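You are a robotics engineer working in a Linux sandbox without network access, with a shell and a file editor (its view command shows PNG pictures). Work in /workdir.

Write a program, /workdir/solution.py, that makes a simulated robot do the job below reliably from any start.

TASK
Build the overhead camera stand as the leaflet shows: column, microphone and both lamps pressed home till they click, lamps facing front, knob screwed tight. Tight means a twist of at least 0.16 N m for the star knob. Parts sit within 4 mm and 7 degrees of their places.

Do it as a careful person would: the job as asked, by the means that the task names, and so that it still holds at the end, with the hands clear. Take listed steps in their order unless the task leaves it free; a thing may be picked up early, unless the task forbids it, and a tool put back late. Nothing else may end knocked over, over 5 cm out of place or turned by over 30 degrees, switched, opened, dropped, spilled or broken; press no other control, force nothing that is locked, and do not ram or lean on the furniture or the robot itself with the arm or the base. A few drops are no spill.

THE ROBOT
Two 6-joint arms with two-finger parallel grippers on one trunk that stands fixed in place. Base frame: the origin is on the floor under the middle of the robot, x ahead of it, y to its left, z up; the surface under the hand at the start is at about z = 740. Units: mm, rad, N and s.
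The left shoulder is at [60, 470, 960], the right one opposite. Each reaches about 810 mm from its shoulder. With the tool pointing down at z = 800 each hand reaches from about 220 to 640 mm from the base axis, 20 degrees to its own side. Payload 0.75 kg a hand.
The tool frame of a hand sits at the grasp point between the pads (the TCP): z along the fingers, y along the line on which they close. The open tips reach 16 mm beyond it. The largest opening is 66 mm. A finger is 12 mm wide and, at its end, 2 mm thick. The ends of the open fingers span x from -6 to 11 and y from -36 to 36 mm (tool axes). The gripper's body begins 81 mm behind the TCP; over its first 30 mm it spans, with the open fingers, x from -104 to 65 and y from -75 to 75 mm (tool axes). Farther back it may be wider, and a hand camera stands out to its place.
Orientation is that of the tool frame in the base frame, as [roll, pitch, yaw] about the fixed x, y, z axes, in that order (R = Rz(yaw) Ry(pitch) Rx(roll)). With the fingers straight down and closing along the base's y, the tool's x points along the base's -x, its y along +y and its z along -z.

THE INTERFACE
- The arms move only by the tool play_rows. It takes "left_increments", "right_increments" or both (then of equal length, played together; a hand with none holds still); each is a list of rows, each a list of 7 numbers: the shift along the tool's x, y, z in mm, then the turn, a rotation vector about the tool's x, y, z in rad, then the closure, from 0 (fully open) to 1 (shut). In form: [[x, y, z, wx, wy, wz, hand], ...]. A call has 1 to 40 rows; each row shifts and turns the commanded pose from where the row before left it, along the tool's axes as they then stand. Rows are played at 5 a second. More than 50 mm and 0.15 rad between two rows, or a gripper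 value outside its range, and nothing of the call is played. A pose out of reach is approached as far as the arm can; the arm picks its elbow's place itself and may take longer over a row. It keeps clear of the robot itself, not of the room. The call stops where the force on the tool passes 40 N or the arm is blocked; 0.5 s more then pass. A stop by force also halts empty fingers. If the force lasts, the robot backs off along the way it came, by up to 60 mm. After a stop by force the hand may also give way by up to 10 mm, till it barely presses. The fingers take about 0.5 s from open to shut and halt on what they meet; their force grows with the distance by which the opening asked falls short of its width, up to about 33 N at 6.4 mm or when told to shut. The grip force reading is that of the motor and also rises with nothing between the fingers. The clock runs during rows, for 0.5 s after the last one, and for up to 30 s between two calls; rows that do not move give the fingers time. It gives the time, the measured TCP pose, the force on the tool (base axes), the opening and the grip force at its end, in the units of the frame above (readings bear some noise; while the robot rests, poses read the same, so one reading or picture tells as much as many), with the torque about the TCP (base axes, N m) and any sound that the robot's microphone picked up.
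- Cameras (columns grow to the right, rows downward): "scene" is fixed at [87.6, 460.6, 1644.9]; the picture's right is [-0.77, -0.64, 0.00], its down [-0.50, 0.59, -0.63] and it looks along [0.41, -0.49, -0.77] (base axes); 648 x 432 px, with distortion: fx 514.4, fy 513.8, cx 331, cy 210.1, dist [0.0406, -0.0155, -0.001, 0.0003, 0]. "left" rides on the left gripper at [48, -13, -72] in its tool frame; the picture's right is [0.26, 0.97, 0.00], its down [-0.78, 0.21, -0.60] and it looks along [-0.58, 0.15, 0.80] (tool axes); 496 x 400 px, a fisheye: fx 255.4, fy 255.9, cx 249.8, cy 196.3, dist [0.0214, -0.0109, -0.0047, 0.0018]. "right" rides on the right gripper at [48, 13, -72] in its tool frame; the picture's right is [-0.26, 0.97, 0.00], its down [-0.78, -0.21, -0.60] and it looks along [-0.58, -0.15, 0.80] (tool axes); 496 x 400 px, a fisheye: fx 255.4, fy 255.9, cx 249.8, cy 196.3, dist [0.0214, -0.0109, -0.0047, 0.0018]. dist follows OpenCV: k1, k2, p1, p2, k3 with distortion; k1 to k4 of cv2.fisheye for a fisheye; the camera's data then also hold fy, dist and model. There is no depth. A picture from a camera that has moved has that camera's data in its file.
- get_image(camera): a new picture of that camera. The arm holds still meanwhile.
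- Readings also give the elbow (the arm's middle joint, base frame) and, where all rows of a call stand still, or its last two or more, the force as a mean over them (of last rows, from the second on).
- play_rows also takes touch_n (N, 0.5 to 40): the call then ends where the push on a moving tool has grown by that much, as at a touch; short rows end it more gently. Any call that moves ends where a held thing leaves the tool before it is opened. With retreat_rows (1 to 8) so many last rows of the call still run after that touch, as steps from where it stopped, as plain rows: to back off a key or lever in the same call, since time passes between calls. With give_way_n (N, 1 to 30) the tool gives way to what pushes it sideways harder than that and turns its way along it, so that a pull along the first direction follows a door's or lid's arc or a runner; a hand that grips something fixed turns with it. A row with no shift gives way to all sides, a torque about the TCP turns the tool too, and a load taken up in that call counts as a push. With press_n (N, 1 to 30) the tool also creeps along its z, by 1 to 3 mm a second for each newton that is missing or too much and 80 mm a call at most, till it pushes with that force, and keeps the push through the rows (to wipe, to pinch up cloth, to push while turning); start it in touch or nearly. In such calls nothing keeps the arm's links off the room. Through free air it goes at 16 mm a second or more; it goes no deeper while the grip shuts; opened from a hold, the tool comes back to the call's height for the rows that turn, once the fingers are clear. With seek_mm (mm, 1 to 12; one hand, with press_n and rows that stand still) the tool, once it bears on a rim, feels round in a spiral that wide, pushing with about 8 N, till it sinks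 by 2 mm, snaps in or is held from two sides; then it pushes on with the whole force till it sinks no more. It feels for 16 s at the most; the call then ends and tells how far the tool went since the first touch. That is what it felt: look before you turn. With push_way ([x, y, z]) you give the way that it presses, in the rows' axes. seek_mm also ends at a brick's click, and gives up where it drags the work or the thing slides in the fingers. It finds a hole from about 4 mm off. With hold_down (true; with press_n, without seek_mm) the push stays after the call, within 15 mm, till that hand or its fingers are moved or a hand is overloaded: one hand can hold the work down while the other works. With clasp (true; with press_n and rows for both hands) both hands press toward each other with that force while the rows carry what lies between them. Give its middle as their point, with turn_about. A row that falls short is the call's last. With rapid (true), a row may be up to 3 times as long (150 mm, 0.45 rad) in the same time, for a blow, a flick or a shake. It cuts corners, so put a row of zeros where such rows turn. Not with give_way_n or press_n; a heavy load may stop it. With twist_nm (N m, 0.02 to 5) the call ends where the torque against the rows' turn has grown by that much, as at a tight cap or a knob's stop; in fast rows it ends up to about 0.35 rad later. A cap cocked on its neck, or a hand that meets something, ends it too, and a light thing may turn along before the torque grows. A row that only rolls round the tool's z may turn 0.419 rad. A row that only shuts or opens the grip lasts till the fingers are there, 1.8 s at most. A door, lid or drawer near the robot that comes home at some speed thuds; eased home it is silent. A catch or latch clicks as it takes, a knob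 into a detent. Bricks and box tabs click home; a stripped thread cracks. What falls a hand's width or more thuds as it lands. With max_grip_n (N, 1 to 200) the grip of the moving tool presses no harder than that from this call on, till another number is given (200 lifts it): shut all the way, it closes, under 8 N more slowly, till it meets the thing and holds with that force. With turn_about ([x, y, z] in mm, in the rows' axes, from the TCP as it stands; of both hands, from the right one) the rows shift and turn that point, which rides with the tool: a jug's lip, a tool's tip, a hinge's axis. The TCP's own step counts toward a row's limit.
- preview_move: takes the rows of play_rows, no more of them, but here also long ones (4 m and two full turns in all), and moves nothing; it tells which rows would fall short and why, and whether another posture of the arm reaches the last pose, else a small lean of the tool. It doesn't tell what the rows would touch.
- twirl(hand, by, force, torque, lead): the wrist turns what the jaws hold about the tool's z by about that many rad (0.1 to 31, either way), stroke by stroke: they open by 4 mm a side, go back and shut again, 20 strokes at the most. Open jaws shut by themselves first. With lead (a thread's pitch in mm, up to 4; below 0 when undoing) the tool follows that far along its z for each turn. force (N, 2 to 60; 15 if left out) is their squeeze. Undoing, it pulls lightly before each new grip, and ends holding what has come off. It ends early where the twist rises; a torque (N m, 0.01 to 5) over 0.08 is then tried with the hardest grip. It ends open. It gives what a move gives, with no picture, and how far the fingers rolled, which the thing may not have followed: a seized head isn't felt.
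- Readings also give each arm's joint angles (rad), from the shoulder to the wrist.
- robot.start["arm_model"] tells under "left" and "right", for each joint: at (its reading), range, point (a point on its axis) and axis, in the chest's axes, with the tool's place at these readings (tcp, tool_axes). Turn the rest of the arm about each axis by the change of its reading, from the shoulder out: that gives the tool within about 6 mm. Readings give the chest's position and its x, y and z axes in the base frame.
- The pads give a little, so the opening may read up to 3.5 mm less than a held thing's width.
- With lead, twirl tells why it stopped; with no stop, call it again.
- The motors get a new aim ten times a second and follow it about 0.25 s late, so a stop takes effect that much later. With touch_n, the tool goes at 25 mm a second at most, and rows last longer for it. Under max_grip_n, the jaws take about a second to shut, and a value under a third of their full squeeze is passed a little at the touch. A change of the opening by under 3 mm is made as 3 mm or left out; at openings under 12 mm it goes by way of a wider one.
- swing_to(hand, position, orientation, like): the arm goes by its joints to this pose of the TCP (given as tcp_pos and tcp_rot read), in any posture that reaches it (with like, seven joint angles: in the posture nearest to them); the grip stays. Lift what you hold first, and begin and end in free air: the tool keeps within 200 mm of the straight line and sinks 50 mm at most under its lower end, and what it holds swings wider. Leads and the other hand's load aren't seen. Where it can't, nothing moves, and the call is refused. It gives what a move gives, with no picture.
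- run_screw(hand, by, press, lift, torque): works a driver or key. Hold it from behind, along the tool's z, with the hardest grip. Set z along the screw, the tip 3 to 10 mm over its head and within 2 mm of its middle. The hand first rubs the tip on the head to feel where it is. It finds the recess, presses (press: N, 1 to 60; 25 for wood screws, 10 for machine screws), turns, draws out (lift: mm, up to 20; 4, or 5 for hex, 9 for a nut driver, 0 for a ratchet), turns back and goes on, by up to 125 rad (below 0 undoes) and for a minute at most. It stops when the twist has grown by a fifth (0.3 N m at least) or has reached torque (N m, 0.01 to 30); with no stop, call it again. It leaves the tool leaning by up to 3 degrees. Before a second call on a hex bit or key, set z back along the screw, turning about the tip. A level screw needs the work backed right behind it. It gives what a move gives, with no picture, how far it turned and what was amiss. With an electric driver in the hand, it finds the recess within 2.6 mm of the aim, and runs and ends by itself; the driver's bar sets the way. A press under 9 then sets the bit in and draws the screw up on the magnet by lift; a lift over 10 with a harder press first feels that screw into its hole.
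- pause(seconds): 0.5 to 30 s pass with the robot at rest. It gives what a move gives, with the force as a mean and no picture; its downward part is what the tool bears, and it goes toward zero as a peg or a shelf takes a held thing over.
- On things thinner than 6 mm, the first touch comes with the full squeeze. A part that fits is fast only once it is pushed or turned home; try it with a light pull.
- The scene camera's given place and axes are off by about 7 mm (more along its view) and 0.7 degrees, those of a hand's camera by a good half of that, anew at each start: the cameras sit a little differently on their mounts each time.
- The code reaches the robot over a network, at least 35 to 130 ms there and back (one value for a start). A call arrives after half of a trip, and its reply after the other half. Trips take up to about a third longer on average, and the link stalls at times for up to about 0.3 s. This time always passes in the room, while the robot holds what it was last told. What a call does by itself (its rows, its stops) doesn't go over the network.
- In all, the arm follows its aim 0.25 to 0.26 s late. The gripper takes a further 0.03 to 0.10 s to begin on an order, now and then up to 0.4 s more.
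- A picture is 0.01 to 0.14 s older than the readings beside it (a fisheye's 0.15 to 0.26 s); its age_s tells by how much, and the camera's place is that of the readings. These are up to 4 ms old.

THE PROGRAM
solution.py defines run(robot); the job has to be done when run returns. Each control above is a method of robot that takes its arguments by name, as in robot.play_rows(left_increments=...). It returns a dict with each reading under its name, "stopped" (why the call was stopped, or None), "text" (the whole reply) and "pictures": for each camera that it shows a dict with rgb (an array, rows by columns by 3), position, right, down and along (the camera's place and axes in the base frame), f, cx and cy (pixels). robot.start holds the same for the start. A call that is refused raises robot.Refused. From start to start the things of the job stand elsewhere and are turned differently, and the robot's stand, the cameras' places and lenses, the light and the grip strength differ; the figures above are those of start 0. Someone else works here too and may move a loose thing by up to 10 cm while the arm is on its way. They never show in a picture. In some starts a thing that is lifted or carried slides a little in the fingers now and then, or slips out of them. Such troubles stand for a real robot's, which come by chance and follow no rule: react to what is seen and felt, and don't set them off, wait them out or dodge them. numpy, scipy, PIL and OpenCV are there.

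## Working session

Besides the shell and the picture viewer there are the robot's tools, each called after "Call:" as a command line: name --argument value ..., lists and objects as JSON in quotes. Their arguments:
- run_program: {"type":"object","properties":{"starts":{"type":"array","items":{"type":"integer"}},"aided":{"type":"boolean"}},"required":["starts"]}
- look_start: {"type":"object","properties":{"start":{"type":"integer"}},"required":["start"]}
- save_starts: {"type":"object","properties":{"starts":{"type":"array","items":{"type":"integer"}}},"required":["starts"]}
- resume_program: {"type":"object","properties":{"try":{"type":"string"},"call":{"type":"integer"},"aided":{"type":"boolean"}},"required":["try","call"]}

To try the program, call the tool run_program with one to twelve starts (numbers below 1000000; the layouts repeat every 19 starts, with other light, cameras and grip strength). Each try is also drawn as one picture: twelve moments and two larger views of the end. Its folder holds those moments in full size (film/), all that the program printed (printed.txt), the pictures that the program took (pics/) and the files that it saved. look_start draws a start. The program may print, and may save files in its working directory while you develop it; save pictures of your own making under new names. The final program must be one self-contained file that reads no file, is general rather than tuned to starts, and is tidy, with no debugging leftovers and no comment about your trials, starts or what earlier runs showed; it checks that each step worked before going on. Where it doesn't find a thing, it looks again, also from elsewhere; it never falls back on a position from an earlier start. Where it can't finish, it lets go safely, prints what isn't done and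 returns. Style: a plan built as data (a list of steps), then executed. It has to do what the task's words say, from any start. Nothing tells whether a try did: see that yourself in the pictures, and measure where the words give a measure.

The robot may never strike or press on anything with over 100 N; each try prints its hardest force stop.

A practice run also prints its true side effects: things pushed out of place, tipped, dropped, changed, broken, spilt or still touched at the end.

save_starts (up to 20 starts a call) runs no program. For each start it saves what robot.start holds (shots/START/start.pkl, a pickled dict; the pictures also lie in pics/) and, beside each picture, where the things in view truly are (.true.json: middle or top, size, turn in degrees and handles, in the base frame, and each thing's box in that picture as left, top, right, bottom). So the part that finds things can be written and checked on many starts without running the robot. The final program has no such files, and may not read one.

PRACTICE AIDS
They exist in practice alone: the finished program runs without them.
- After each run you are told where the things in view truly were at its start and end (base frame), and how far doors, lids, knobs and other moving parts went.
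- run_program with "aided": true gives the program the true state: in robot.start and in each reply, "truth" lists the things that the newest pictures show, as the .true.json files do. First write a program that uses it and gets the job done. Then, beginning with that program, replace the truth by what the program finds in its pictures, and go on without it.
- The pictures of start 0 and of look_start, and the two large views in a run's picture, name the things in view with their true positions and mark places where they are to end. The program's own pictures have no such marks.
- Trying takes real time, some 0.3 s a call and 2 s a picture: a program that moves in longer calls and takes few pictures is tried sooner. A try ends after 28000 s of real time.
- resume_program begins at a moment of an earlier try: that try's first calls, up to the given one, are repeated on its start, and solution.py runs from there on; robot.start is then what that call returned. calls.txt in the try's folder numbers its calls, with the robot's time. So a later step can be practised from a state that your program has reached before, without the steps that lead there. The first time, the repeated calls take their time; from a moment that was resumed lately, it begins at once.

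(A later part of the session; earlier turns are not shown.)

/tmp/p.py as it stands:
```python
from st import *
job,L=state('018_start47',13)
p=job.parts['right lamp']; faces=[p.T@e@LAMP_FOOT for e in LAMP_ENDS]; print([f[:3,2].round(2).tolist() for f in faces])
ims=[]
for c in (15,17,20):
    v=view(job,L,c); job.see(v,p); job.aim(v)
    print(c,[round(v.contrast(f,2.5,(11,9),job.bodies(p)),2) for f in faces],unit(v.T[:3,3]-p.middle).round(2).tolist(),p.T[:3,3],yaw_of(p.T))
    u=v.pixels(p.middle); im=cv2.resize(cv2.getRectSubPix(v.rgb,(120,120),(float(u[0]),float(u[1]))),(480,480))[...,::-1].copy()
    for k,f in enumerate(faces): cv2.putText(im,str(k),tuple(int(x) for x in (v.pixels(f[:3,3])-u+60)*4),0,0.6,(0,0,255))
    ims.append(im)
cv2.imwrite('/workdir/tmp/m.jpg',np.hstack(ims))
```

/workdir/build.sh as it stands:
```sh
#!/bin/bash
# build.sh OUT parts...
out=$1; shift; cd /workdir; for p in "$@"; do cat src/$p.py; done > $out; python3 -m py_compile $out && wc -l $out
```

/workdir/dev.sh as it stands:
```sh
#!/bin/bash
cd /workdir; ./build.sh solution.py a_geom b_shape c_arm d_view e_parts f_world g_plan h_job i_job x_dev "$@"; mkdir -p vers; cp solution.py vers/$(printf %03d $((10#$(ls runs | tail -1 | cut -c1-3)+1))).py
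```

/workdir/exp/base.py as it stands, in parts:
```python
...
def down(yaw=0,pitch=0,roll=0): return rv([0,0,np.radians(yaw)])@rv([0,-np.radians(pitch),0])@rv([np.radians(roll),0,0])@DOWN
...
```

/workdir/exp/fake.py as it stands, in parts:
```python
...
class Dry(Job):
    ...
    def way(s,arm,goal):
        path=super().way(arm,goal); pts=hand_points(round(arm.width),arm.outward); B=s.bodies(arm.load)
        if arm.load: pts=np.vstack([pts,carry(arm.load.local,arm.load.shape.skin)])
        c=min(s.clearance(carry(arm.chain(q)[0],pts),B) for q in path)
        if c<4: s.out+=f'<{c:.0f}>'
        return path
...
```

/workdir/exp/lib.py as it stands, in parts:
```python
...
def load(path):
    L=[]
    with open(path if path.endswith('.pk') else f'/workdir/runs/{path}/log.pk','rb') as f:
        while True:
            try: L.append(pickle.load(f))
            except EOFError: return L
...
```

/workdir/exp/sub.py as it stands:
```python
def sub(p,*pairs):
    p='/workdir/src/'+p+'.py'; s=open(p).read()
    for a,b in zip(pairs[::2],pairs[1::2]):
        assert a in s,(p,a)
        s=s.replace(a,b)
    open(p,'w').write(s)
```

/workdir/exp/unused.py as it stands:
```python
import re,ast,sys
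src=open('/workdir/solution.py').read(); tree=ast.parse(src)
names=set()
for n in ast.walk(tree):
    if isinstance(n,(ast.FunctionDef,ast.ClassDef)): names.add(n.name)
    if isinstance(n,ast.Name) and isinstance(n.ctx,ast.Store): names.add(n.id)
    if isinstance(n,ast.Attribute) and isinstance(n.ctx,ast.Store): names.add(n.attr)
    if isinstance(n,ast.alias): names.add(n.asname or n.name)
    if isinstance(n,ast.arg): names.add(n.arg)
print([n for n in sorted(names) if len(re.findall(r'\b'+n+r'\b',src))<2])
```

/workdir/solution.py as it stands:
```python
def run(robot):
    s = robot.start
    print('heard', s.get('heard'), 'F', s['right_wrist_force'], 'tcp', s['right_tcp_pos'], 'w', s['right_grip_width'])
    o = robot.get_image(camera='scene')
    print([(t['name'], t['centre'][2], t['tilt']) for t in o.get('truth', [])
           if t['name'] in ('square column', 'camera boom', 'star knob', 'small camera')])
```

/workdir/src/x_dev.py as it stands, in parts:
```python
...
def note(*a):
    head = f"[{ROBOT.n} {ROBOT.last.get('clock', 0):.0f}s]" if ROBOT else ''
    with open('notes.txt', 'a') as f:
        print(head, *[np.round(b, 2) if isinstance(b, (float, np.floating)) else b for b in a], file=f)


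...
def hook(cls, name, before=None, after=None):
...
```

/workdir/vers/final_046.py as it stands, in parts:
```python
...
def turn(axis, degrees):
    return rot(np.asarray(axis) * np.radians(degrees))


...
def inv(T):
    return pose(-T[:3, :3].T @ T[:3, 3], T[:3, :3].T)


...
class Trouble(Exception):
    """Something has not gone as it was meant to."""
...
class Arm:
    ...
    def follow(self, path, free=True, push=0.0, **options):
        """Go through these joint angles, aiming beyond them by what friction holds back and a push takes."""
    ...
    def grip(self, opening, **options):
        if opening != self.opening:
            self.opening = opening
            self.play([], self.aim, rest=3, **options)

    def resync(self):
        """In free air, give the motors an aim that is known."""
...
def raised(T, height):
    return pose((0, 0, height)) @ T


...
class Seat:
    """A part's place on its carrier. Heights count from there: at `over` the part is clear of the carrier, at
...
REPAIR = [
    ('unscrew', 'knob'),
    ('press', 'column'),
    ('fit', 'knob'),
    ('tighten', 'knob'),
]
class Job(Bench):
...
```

```bash
cd /workdir; cp vers/final_046.py solution.py; cat src/y_drops.py | cut -c1-200; grep -n "falls\|fall=" src/[g-i]_*.py; sed -n 222,258p src/g_plan.py; grep -n -A22 "def plan_move" src/g_plan.py
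```

```text
DROPS = {(344, 86, 1023): {'camera': 'over', 'boom': 'over', 'battery': 'mid', 'microphone': 'lift'}, (340, 702, 1024): {'long spacer': 'over', 'counterweight': 'lift', 'boom': 'mid', 'right lamp': 'm
DROP_RNG = np.random.default_rng(1)


def my_drops():
    return next((v for k, v in DROPS.items() if norm(np.array(k) - ROBOT.first['left_tcp_pos']) < 1.5), {})


def drop(arm, mode):
    part, arm.load = arm.load, None
    note('DROP', mode, part.name, six(part.T))
    arm.grip(arm.width + 7)
    arm.grip(0.0)
    arm.load = part
    if arm.empty:
        raise Trouble(f'the {part.name} slipped out ({mode})')


def before_fitting(f, threaded):
    mode, arm = my_drops().pop(f.part.name, None), f.arm
    if mode in ('over', 'mid'):
        DROP_RNG.random(int(ROBOT.first['left_tcp_pos'][0] * 10) % 17)
        for other in f.bench.busy:
            if other is not arm:
                f.bench.park(other)
        f.bench.busy = [arm]
        arm.resync()
        path = f.bench.way(arm, f.tool(f.seat.over + 12, DROP_RNG.normal(0, 4, 2)))
        arm.follow(path if mode == 'over' else path[:int(len(path) * DROP_RNG.uniform(0.25, 0.85)) + 1], rest=3)
    if mode:
        drop(arm, mode)


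def too_long(job, *a, **k):
    if ROBOT.last.get('clock', 0) > 2300:
        raise Trouble('dev time limit')


hook(Fitting, 'run', before=before_fitting)
hook(Bench, 'find', before=too_long)
hook(Bench, 'verify', after=lambda j, r, p: note('  verify', r, six(p.T) if p.known else '', p.middle, 'TRUE', *[(t['centre'], t['tilt'], t['yaw']) for t in [truth_of(p)] if t]))
src/g_plan.py:157:    def plan_move(self, part, start, seats, rise, falls=(0,), lift=LIFT):
src/g_plan.py:180:                cost += extra + self.rate_release(arm, T, way.width, falls, others)[0]
src/g_plan.py:191:    def rate_release(self, arm, T, width, falls, others):
src/g_plan.py:194:        for fall in falls:
src/g_plan.py:228:    def plan_detour(self, part, seats, rise, falls):
src/g_plan.py:235:                second = self.plan_move(part, first.seat, seats, rise, falls)
src/i_job.py:8:    def __init__(self, carrier, place, over, entry, rest=0.0, fall=0, slack=4.5, play=(0.5, 1.0, 2.0)):
src/i_job.py:10:        self.over, self.entry, self.rest, self.falls = over, entry, rest, range(0, fall + 1, 6)
src/i_job.py:35:    'short spacer': Seat('column', (0, 0, 34), 126, 112, fall=42),
src/i_job.py:36:    'lamp bar': Seat('column', (0, 0, 56), 104, 90, fall=24, play=(0.5, 1.8, 2.2)),
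src/i_job.py:39:    'long spacer': Seat('column', (0, 0, 82), 78, 64, fall=12),
src/i_job.py:44:    'camera': Seat('boom', (0, -112, 4), 23, 12, fall=6, slack=6.5, play=(0.7, 1.0, 1.5)),
src/i_job.py:188:            move = self.plan_move(part, part.T, seats, seat.over + 12, seat.falls)
src/i_job.py:189:            return move or self.plan_detour(part, seats, seat.over + 12, seat.falls)
src/i_job.py:439:        return seat.rest + bench.rate_release(self.arm, self.tool(0), self.arm.width, seat.falls,

    def rests(self, part):
        return [flat(*spot, yaw) @ stance for spot in self.spots(part)
                for number, stance in enumerate(stances(part.kind))
                for yaw in (range(0, 360, 45) if number or HABITS[part.kind][0] else [0])]

    def plan_detour(self, part, seats, rise, falls):
        """A first move that puts a part down so that a second can take it to its seat; failing that, one that
        leaves a fallen part as near to upright as may be; or None."""
        best = None
        for rest in self.rests(part):
            first = self.plan_move(part, part.T, [rest @ twin for twin in twins(part.kind)], 30)
            if first and (not best or first.cost < best.cost):
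                second = self.plan_move(part, first.seat, seats, rise, falls)
                partly = 30 + tilt_of(rest) / 10 if tilt_of(part.T) > max(30, tilt_of(rest) - 10) else np.inf
                first.cost += second.cost + 0.5 * (tilt_of(rest) > 10) if second else partly
                if first.cost < (best.cost if best else np.inf):
                    best = first
        return best

    def plan_rest(self, arm):
        """Where an arm can put down what it holds: upright if it may be, or else back where it was."""
        part = arm.load
        rests = [rest @ twin for rest in self.rests(part) for twin in twins(part.kind)]
        hanging = pose(R=facing(0)) @ part.local
        hanging = raised(hanging, TABLE - carry(hanging, part.shape.skin)[:, 2].min())
        rests = np.array(rests + [shifted(hanging, (*spot[:2], 0)) for spot in self.spots(part)]).reshape(-1, 4, 4)
        poses = rests @ inv(part.local)
        costs = strain(arm, poses, raised(poses, 30)) + 1 - rests[:, 2, 2] + 5 * (np.abs(rests[:, 2, :3]).max(1) < 0.99)
        for i in np.argsort(costs):
            if costs[i] == np.inf:
                break
            if self.rate_release(arm, poses[i], arm.width, (0, 5), self.bodies(part))[0] < np.inf:
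                return rests[i]
        return part.origin


157:    def plan_move(self, part, start, seats, rise, falls=(0,), lift=LIFT):
158-        """The best arm, grip and seat for taking a part from a pose to one of some seats, or None."""
159-        others, options = self.bodies(part), []
160-        flip = pose(2 * part.shape.bounds.mean(0) * EZ, turn(EX, 180))
161-        for lying in [start, start @ flip][:1 + (part.kind in REVERSIBLE)]:
162-            ways = holds(part.kind, lying)
163-            tools = np.array([way.tool for way in ways]).reshape(-1, 4, 4)
164-            picks, places = lying @ tools, np.array(seats)[:, None] @ tools
165-            for arm in self.arms:
166-                q = arm.solve(picks)
167-                cost = strain(arm, picks, raised(picks, lift), backed(picks, STAND_OFF)) + [way.cost for way in ways]
168-                cost = cost + 0.03 * np.abs(q - arm.joints).sum(1) + 0.05 * np.abs(arm.solve(places) - q).sum(2)
169-                cost += 1.3 * strain(arm, places, raised(places, rise), backed(places, 30))
170-                options += [(cost[i, j], arm, lying, ways[j], seats[i]) for i, j in np.argwhere(np.isfinite(cost))]
171-        best, at_pick, tried = None, {}, 0
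172-        for cost, arm, lying, way, seat in sorted(options, key=lambda option: option[0]):
173-            if tried > 300 or best and cost > best.cost:
174-                break
175-            if (arm, id(way)) not in at_pick:
176-                at_pick[arm, id(way)] = self.rate_pick(arm, part, lying, way, others)
177-            extra, opening = at_pick[arm, id(way)]
178-            if cost + extra < (best.cost if best else np.inf):
179-                tried, T = tried + 1, seat @ way.tool
```

```bash
cd /workdir/exp; cat > /tmp/e.py <<'EOF'
from sub import sub
sub('i_job', '''    `entry` it meets the rim of the fit, at `rest` it bears before it is pressed or screwed, and from `fall`
    it may be let slide where the hand can't follow. Within `slack` it counts as down. Its play is in mm, degrees
    of tilt and degrees of turn."""

    def __init__(self, carrier, place, over, entry, rest=0.0, fall=0, slack=4.5, play=(0.5, 1.0, 2.0)):
        self.carrier, self.place, self.slack = carrier, np.array(place, float), slack
        self.over, self.entry, self.rest, self.falls = over, entry, rest, range(0, fall + 1, 6)
''', '''    `entry` it meets the rim of the fit, at `rest` it bears before it is pressed or screwed, and from one of its
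    `falls` it is let slide down. Within `slack` it counts as down. Where it sticks, it is stirred under a `push`.
    Its play is in mm, degrees of tilt and degrees of turn."""

    def __init__(self, carrier, place, over, entry, rest=0.0, falls=(0,), slack=4.5, push=5.0, play=(0.5, 1.0, 2.0)):
        self.carrier, self.place, self.slack, self.push = carrier, np.array(place, float), slack, push
        self.over, self.entry, self.rest, self.falls = over, entry, rest, falls
''',
'126, 112, fall=42)', '126, 112, falls=range(0, 43, 6))',
'104, 90, fall=24,', '104, 90, falls=range(0, 25, 6),',
'78, 64, fall=12)', '78, 64, falls=range(0, 13, 6))',
'''    'camera': Seat('boom', (0, -112, 4), 23, 12, fall=6, slack=6.5, play=(0.7, 1.0, 1.5)),
''', '''    # The tray is at the end of a long lever: a push on it can prise the column out of its click.
    'camera': Seat('boom', (0, -112, 4), 23, 12, falls=(6,), slack=6.5, push=2.0, play=(0.7, 1.0, 1.5)),
''',
'1.6 + 0.5 * stirs, 5.0)', '1.6 + 0.5 * stirs, seat.push)')
EOF
PYTHONPATH=$PYTHONPATH:. python3 /tmp/e.py; cd ..; cat > src/y_repair.py <<'EOF'

# dev only: always run the repair (without the press, as the column is still home), and lose the knob on its way down
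REPAIR.remove(('press', 'column'))
Job.popped = lambda job: True
LOST = []


def before_set_down(job, arm, rest):
    if arm.load.name == 'knob' and job.step[0] == 'unscrew' and not LOST:
        LOST.append(1)
        arm.resync()
        path = job.way(arm, raised(rest, 20) @ inv(arm.load.local))
        arm.follow(path[:int(len(path) * (0.6, 0.75, 0.9)[int(ROBOT.first['left_tcp_pos'][0] * 10) % 3])], rest=3)
        part, arm.load = arm.load, None
        note('DROP', part.name, six(part.T))
        arm.grip(arm.width + 7)
        arm.grip(0.0)
        arm.load = part
        raise Trouble('the knob slipped out (injected)')


hook(Bench, 'set_down', before=before_set_down)
EOF
./dev.sh y_repair; cd exp; timeout 500 python3 fake.py 3 2>&1 | tail -3
```

```text
2737 solution.py
3 24s r2671 c316 l105  [503.  17.] ba:L3(32,32) ba:L3(16,16)->[343.9  29.2] c0.1 y-90 ba:R0(0,0) co:L0(0,0) shsp:L2(8,8)f30 laba:L1(0,0)w31f12 lela:L0(0,0) rila:L2(16,16) losp:L0(8,8) bo:R1(16,16)w31 kn:R1(16,16) co:R2(24,24) mi:R1(8,8)w22 ca:R1(0,0)f6
```

Call:
run_program --starts '[157,70,84,86]' --aided true

```text
start 157: the program ran to its end; ended at 1536 s after 695 calls; force stops 0; side effects: none; picture: runs/056_start157/film.png
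truly, at the start (base frame, mm): camera stand base middle [479.0, -48.0, 766.0], turned -92.0 degrees; battery pack middle [513.0, -431.0, 777.0], turned 66.0 degrees; short spacer middle [548.0, 164.0, 769.0], turned -91.0 degrees; lamp bar middle [469.0, 235.0, 779.0], turned -91.0 degrees; long spacer middle [549.0, 234.0, 778.0], turned -91.0 degrees; camera boom middle [421.0, -190.0, 781.0], turned -90.0 degrees; counterweight middle [507.0, -317.0, 770.0], turned -178.0 degrees; small camera middle [340.0, -330.0, 766.0], turned -90.0 degrees; square column middle [550.0, 304.0, 824.0], turned -91.0 degrees; little lamp middle [389.0, 281.0, 776.0], turned -91.0 degrees; little lamp middle [388.0, 191.0, 776.0], turned -91.0 degrees; star knob middle [410.0, -270.0, 771.0], turned -90.0 degrees; microphone middle [435.0, -331.0, 768.0], turned -73.0 degrees; boom parts board middle [415.0, -270.0, 753.0], turned -90.0 degrees; column parts board middle [464.0, 235.0, 753.0], turned -91.0 degrees; leaflet middle [735.0, -283.0, 873.0], turned -82.0 degrees
truly, at the end (base frame, mm): camera stand base middle [342.0, -37.0, 766.0], turned -90.0 degrees; battery pack middle [298.0, -85.0, 795.0], turned 90.0 degrees; short spacer middle [362.0, -36.0, 803.0], turned 180.0 degrees; lamp bar middle [362.0, -36.0, 827.0], turned -90.0 degrees; long spacer middle [362.0, -37.0, 860.0], turned -180.0 degrees; camera boom middle [333.0, -36.0, 895.0], turned -90.0 degrees; counterweight middle [421.0, -37.0, 904.0], turned -170.0 degrees; small camera middle [250.0, -35.0, 893.0], turned -90.0 degrees; little lamp middle [363.0, 42.0, 844.0], turned -91.0 degrees; little lamp middle [361.0, -114.0, 844.0], turned -90.0 degrees; star knob middle [362.0, -37.0,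 920.0], turned 101.0 degrees; microphone middle [307.0, -36.0, 914.0], turned -52.0 degrees; boom parts board middle [415.0, -270.0, 753.0], turned -90.0 degrees; blue drape middle [615.0, 563.0, 758.0], its own corners [[581.0, 576.0, 741.0], [516.0, 503.0, 759.0], [674.0, 551.0, 741.0], [635.0, 647.0, 741.0]], 28% lying open; column parts board middle [464.0, 236.0, 753.0], turned -91.0 degrees
Trouble: knob the knob slipped out (injected)
All is done.

start 70: the program ran to its end; ended at 1361 s after 653 calls; force stops 0; side effects: none; picture: runs/056_start70/film.png
truly, at the start (base frame, mm): camera stand base middle [467.0, 69.0, 766.0], turned -83.0 degrees; battery pack middle [453.0, -338.0, 777.0], turned -122.0 degrees; short spacer middle [525.0, 289.0, 769.0], turned -98.0 degrees; lamp bar middle [455.0, 369.0, 779.0], turned -98.0 degrees; long spacer middle [535.0, 358.0, 778.0], turned -98.0 degrees; camera boom middle [421.0, -90.0, 781.0], turned -90.0 degrees; counterweight middle [350.0, -327.0, 752.0], turned -150.0 degrees; small camera middle [340.0, -230.0, 766.0], turned -90.0 degrees; square column middle [544.0, 427.0, 824.0], turned -98.0 degrees; little lamp middle [382.0, 424.0, 776.0], turned -98.0 degrees; little lamp middle [370.0, 335.0, 776.0], turned -98.0 degrees; star knob middle [410.0, -170.0, 771.0], turned -90.0 degrees; microphone middle [438.0, -214.0, 768.0], turned -4.0 degrees; column parts board middle [450.0, 369.0, 753.0], turned -98.0 degrees; boom parts board middle [415.0, -170.0, 753.0], turned -90.0 degrees
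truly, at the end (base frame, mm): camera stand base middle [297.0, 62.0, 766.0], turned -90.0 degrees; battery pack middle [252.0, 14.0, 795.0], turned -90.0 degrees; short spacer middle [317.0, 62.0, 803.0], turned -180.0 degrees; lamp bar middle [317.0, 62.0, 827.0], turned -90.0 degrees; long spacer middle [317.0, 62.0, 860.0], turned -180.0 degrees; camera boom middle [288.0, 62.0, 895.0], turned -90.0 degrees; counterweight middle [376.0, 62.0, 905.0], turned -144.0 degrees; small camera middle [204.0, 62.0, 892.0], turned -90.0 degrees; little lamp middle [317.0, 140.0, 844.0], turned -90.0 degrees; little lamp middle [317.0, -16.0, 844.0], turned -90.0 degrees; star knob middle [317.0, 62.0, 920.0], turned -13.0 degrees; microphone middle [261.0, 62.0, 914.0], turned -117.0 degrees; column parts board middle [450.0, 369.0, 753.0], turned -98.0 degrees; blue drape middle [615.0, 663.0, 758.0], its own corners [[581.0, 676.0, 741.0], [516.0, 603.0, 759.0], [674.0, 651.0, 741.0], [635.0, 747.0, 741.0]], 28% lying open; boom parts board middle [415.0, -170.0, 753.0], turned -90.0 degrees
Trouble: knob the knob slipped out (injected)
All is done.

start 84: the program ran to its end; ended at 1434 s after 687 calls; force stops 0; side effects: none; picture: runs/056_start84/film.png
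truly, at the start (base frame, mm): camera stand base middle [476.0, 24.0, 766.0], turned -101.0 degrees; battery pack middle [500.0, -290.0, 781.0], turned -90.0 degrees; short spacer middle [535.0, 440.0, 751.0], turned -1.0 degrees; lamp bar middle [461.0, 277.0, 779.0], turned -87.0 degrees; long spacer middle [541.0, 280.0, 778.0], turned -87.0 degrees; camera boom middle [421.0, -140.0, 781.0], turned -90.0 degrees; counterweight middle [358.0, -371.0, 757.0], turned 180.0 degrees; small camera middle [340.0, -280.0, 766.0], turned -90.0 degrees; square column middle [538.0, 350.0, 824.0], turned -87.0 degrees; little lamp middle [379.0, 318.0, 776.0], turned -87.0 degrees; little lamp middle [383.0, 228.0, 776.0], turned -87.0 degrees; star knob middle [410.0, -220.0, 771.0], turned -90.0 degrees; microphone middle [406.0, -283.0, 768.0], turned -139.0 degrees; boom parts board middle [415.0, -220.0, 753.0], turned -90.0 degrees; column parts board middle [456.0, 276.0, 753.0], turned -87.0 degrees; leaflet middle [744.0, -194.0, 873.0], turned -98.0 degrees
truly, at the end (base frame, mm): camera stand base middle [353.0, 44.0, 766.0], turned -96.0 degrees; battery pack middle [302.0, 0.0, 795.0], turned -96.0 degrees; short spacer middle [373.0, 42.0, 803.0], turned -6.0 degrees; lamp bar middle [373.0, 42.0, 827.0], turned -96.0 degrees; long spacer middle [373.0, 42.0, 860.0], turned -96.0 degrees; camera boom middle [344.0, 44.0, 895.0], turned -96.0 degrees; counterweight middle [432.0, 34.0, 904.0], turned -29.0 degrees; small camera middle [260.0, 53.0, 893.0], turned -96.0 degrees; little lamp middle [381.0, 119.0, 844.0], turned -96.0 degrees; little lamp middle [365.0, -36.0, 844.0], turned -95.0 degrees; star knob middle [373.0, 41.0, 920.0], turned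 0.0 degrees; microphone middle [318.0, 47.0, 914.0], turned -112.0 degrees; column parts board middle [456.0, 276.0, 753.0], turned -87.0 degrees; boom parts board middle [413.0, -219.0, 753.0], turned -90.0 degrees; blue drape middle [615.0, 613.0, 758.0], its own corners [[581.0, 626.0, 741.0], [516.0, 553.0, 759.0], [674.0, 601.0, 741.0], [635.0, 697.0, 741.0]], 28% lying open
Trouble: knob the knob slipped out (injected)
All is done.

start 86: the program ran to its end; ended at 1513 s after 690 calls; force stops 0; side effects: none; picture: runs/056_start86/film.png
truly, at the start (base frame, mm): camera stand base middle [548.0, -14.0, 766.0], turned -107.0 degrees; battery pack middle [620.0, -436.0, 777.0], turned 171.0 degrees; short spacer middle [647.0, 209.0, 769.0], turned -92.0 degrees; lamp bar middle [570.0, 282.0, 779.0], turned -92.0 degrees; long spacer middle [650.0, 279.0, 778.0], turned -92.0 degrees; camera boom middle [509.0, -190.0, 781.0], turned -90.0 degrees; counterweight middle [342.0, -376.0, 757.0], turned 88.0 degrees; small camera middle [427.0, -329.0, 766.0], turned -90.0 degrees; square column middle [653.0, 349.0, 824.0], turned -92.0 degrees; little lamp middle [492.0, 330.0, 776.0], turned -92.0 degrees; little lamp middle [488.0, 240.0, 776.0], turned -92.0 degrees; star knob middle [497.0, -270.0, 771.0], turned -90.0 degrees; microphone middle [515.0, -333.0, 768.0], turned 163.0 degrees; column parts board middle [565.0, 282.0, 753.0], turned -92.0 degrees; boom parts board middle [502.0, -270.0, 753.0], turned -90.0 degrees
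truly, at the end (base frame, mm): camera stand base middle [369.0, 45.0, 766.0], turned -90.0 degrees; battery pack middle [325.0, -2.0, 795.0], turned -89.0 degrees; lamp bar middle [389.0, 46.0, 827.0], turned -90.0 degrees; long spacer middle [389.0, 45.0, 860.0], turned -180.0 degrees; camera boom middle [360.0, 45.0, 895.0], turned -90.0 degrees; counterweight middle [449.0, 45.0, 904.0], turned -100.0 degrees; small camera middle [277.0, 45.0, 893.0], turned -90.0 degrees; little lamp middle [389.0, 124.0, 844.0], turned -90.0 degrees; little lamp middle [389.0, -32.0, 844.0], turned -90.0 degrees; star knob middle [389.0, 45.0, 920.0], turned 5.0 degrees; microphone middle [334.0, 45.0, 915.0], turned -156.0 degrees; boom parts board middle [502.0, -269.0, 753.0], turned -90.0 degrees; column parts board middle [565.0, 282.0, 753.0], turned -92.0 degrees
Trouble: knob the knob slipped out (injected)
All is done.
```

```bash
cd /workdir; for d in runs/056_*; do echo "-- $d"; awk '/do_fit camera/{p=1} /do_unscrew/{p=0} p' $d/notes.txt | grep -v "took\|do_fit short" | grep "miss\|short\|choose\|heard" | sed -e 's/look . stand [0-9.]*; //' -e 's/; boom.*//' -e 's/ h\[.*//' | tail -n +3 | cut -c1-125; grep -c "pop" $d/notes.txt; done; ./build.sh solution.py a_geom b_shape c_arm d_view e_parts f_world g_plan h_job i_job; cp solution.py vers/final_057.py; awk 'length>120' solution.py; python3 exp/unused.py; diff vers/final_046.py solution.py | grep -c '^[<>]'; grep -n "open(\|pickle\|import os\|truth" solution.py
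```

```text
-- runs/056_start157
[468 997s]    work_in short [-0.2 -0.1  0.2] F [0.3 0.5 0.7] miss [-0.2  0.1  3.7]
[470 998s] camera 0.74*0.94 s0 miss[-0.5 -0.2  4.2] t0.7 y0.1 ERR[ 1.4 -1.   0.7] tt2/0
[475 1006s]   choose camera 0.64 at[-0.6 -0.4 -0.3] t0.2 y-0.2
0
-- runs/056_start70
[441 895s]    work_in short [ 0.1  0.3 -1.2] F [0.5 1.2 0.5] miss [ 0.2 -0.1  5.2]
[443 896s] camera 0.80*0.94 s0 miss[ 0.9 -1.1  5.8] t0.5 y0.1 ERR[-0.1 -0.9 -0.2] tt0/0
[448 903s]   choose camera 0.69 at[ 0.2 -1.2  1.3] t0.2 y-0.1
0
-- runs/056_start84
[471 964s]    work_in short [0.9 0.4 1.3] F [0.8 1.6 0.8] miss [ 0.5 -0.9  2.7]
[473 965s] camera 0.81*0.90 s0 miss[ 0.4 -0.9  2. ] t0.6 y0.2 ERR[ 0.  -0.2  1.7] tt1/0
[478 972s]   choose camera 0.79 at[ 0.4 -1.2  0.8] t0.1 y0.0
0
-- runs/056_start86
[469 1005s]    work_in short [0.8 0.  0.7] F [0.3 1.6 1.1] miss [ 0.1 -0.9  3.3]
[471 1006s] camera 0.72*0.92 s1 miss[ 0.6 -0.6  2.2] t0.4 y0.0 ERR[1.2 0.5 1.4] tt0/0
[476 1013s]   choose camera 0.66 at[ 0.5 -0.3  1.5] t0.7 y0.1
0
2520 solution.py
['do_find', 'do_press', 'do_site', 'do_tighten', 'do_unscrew']
27
```

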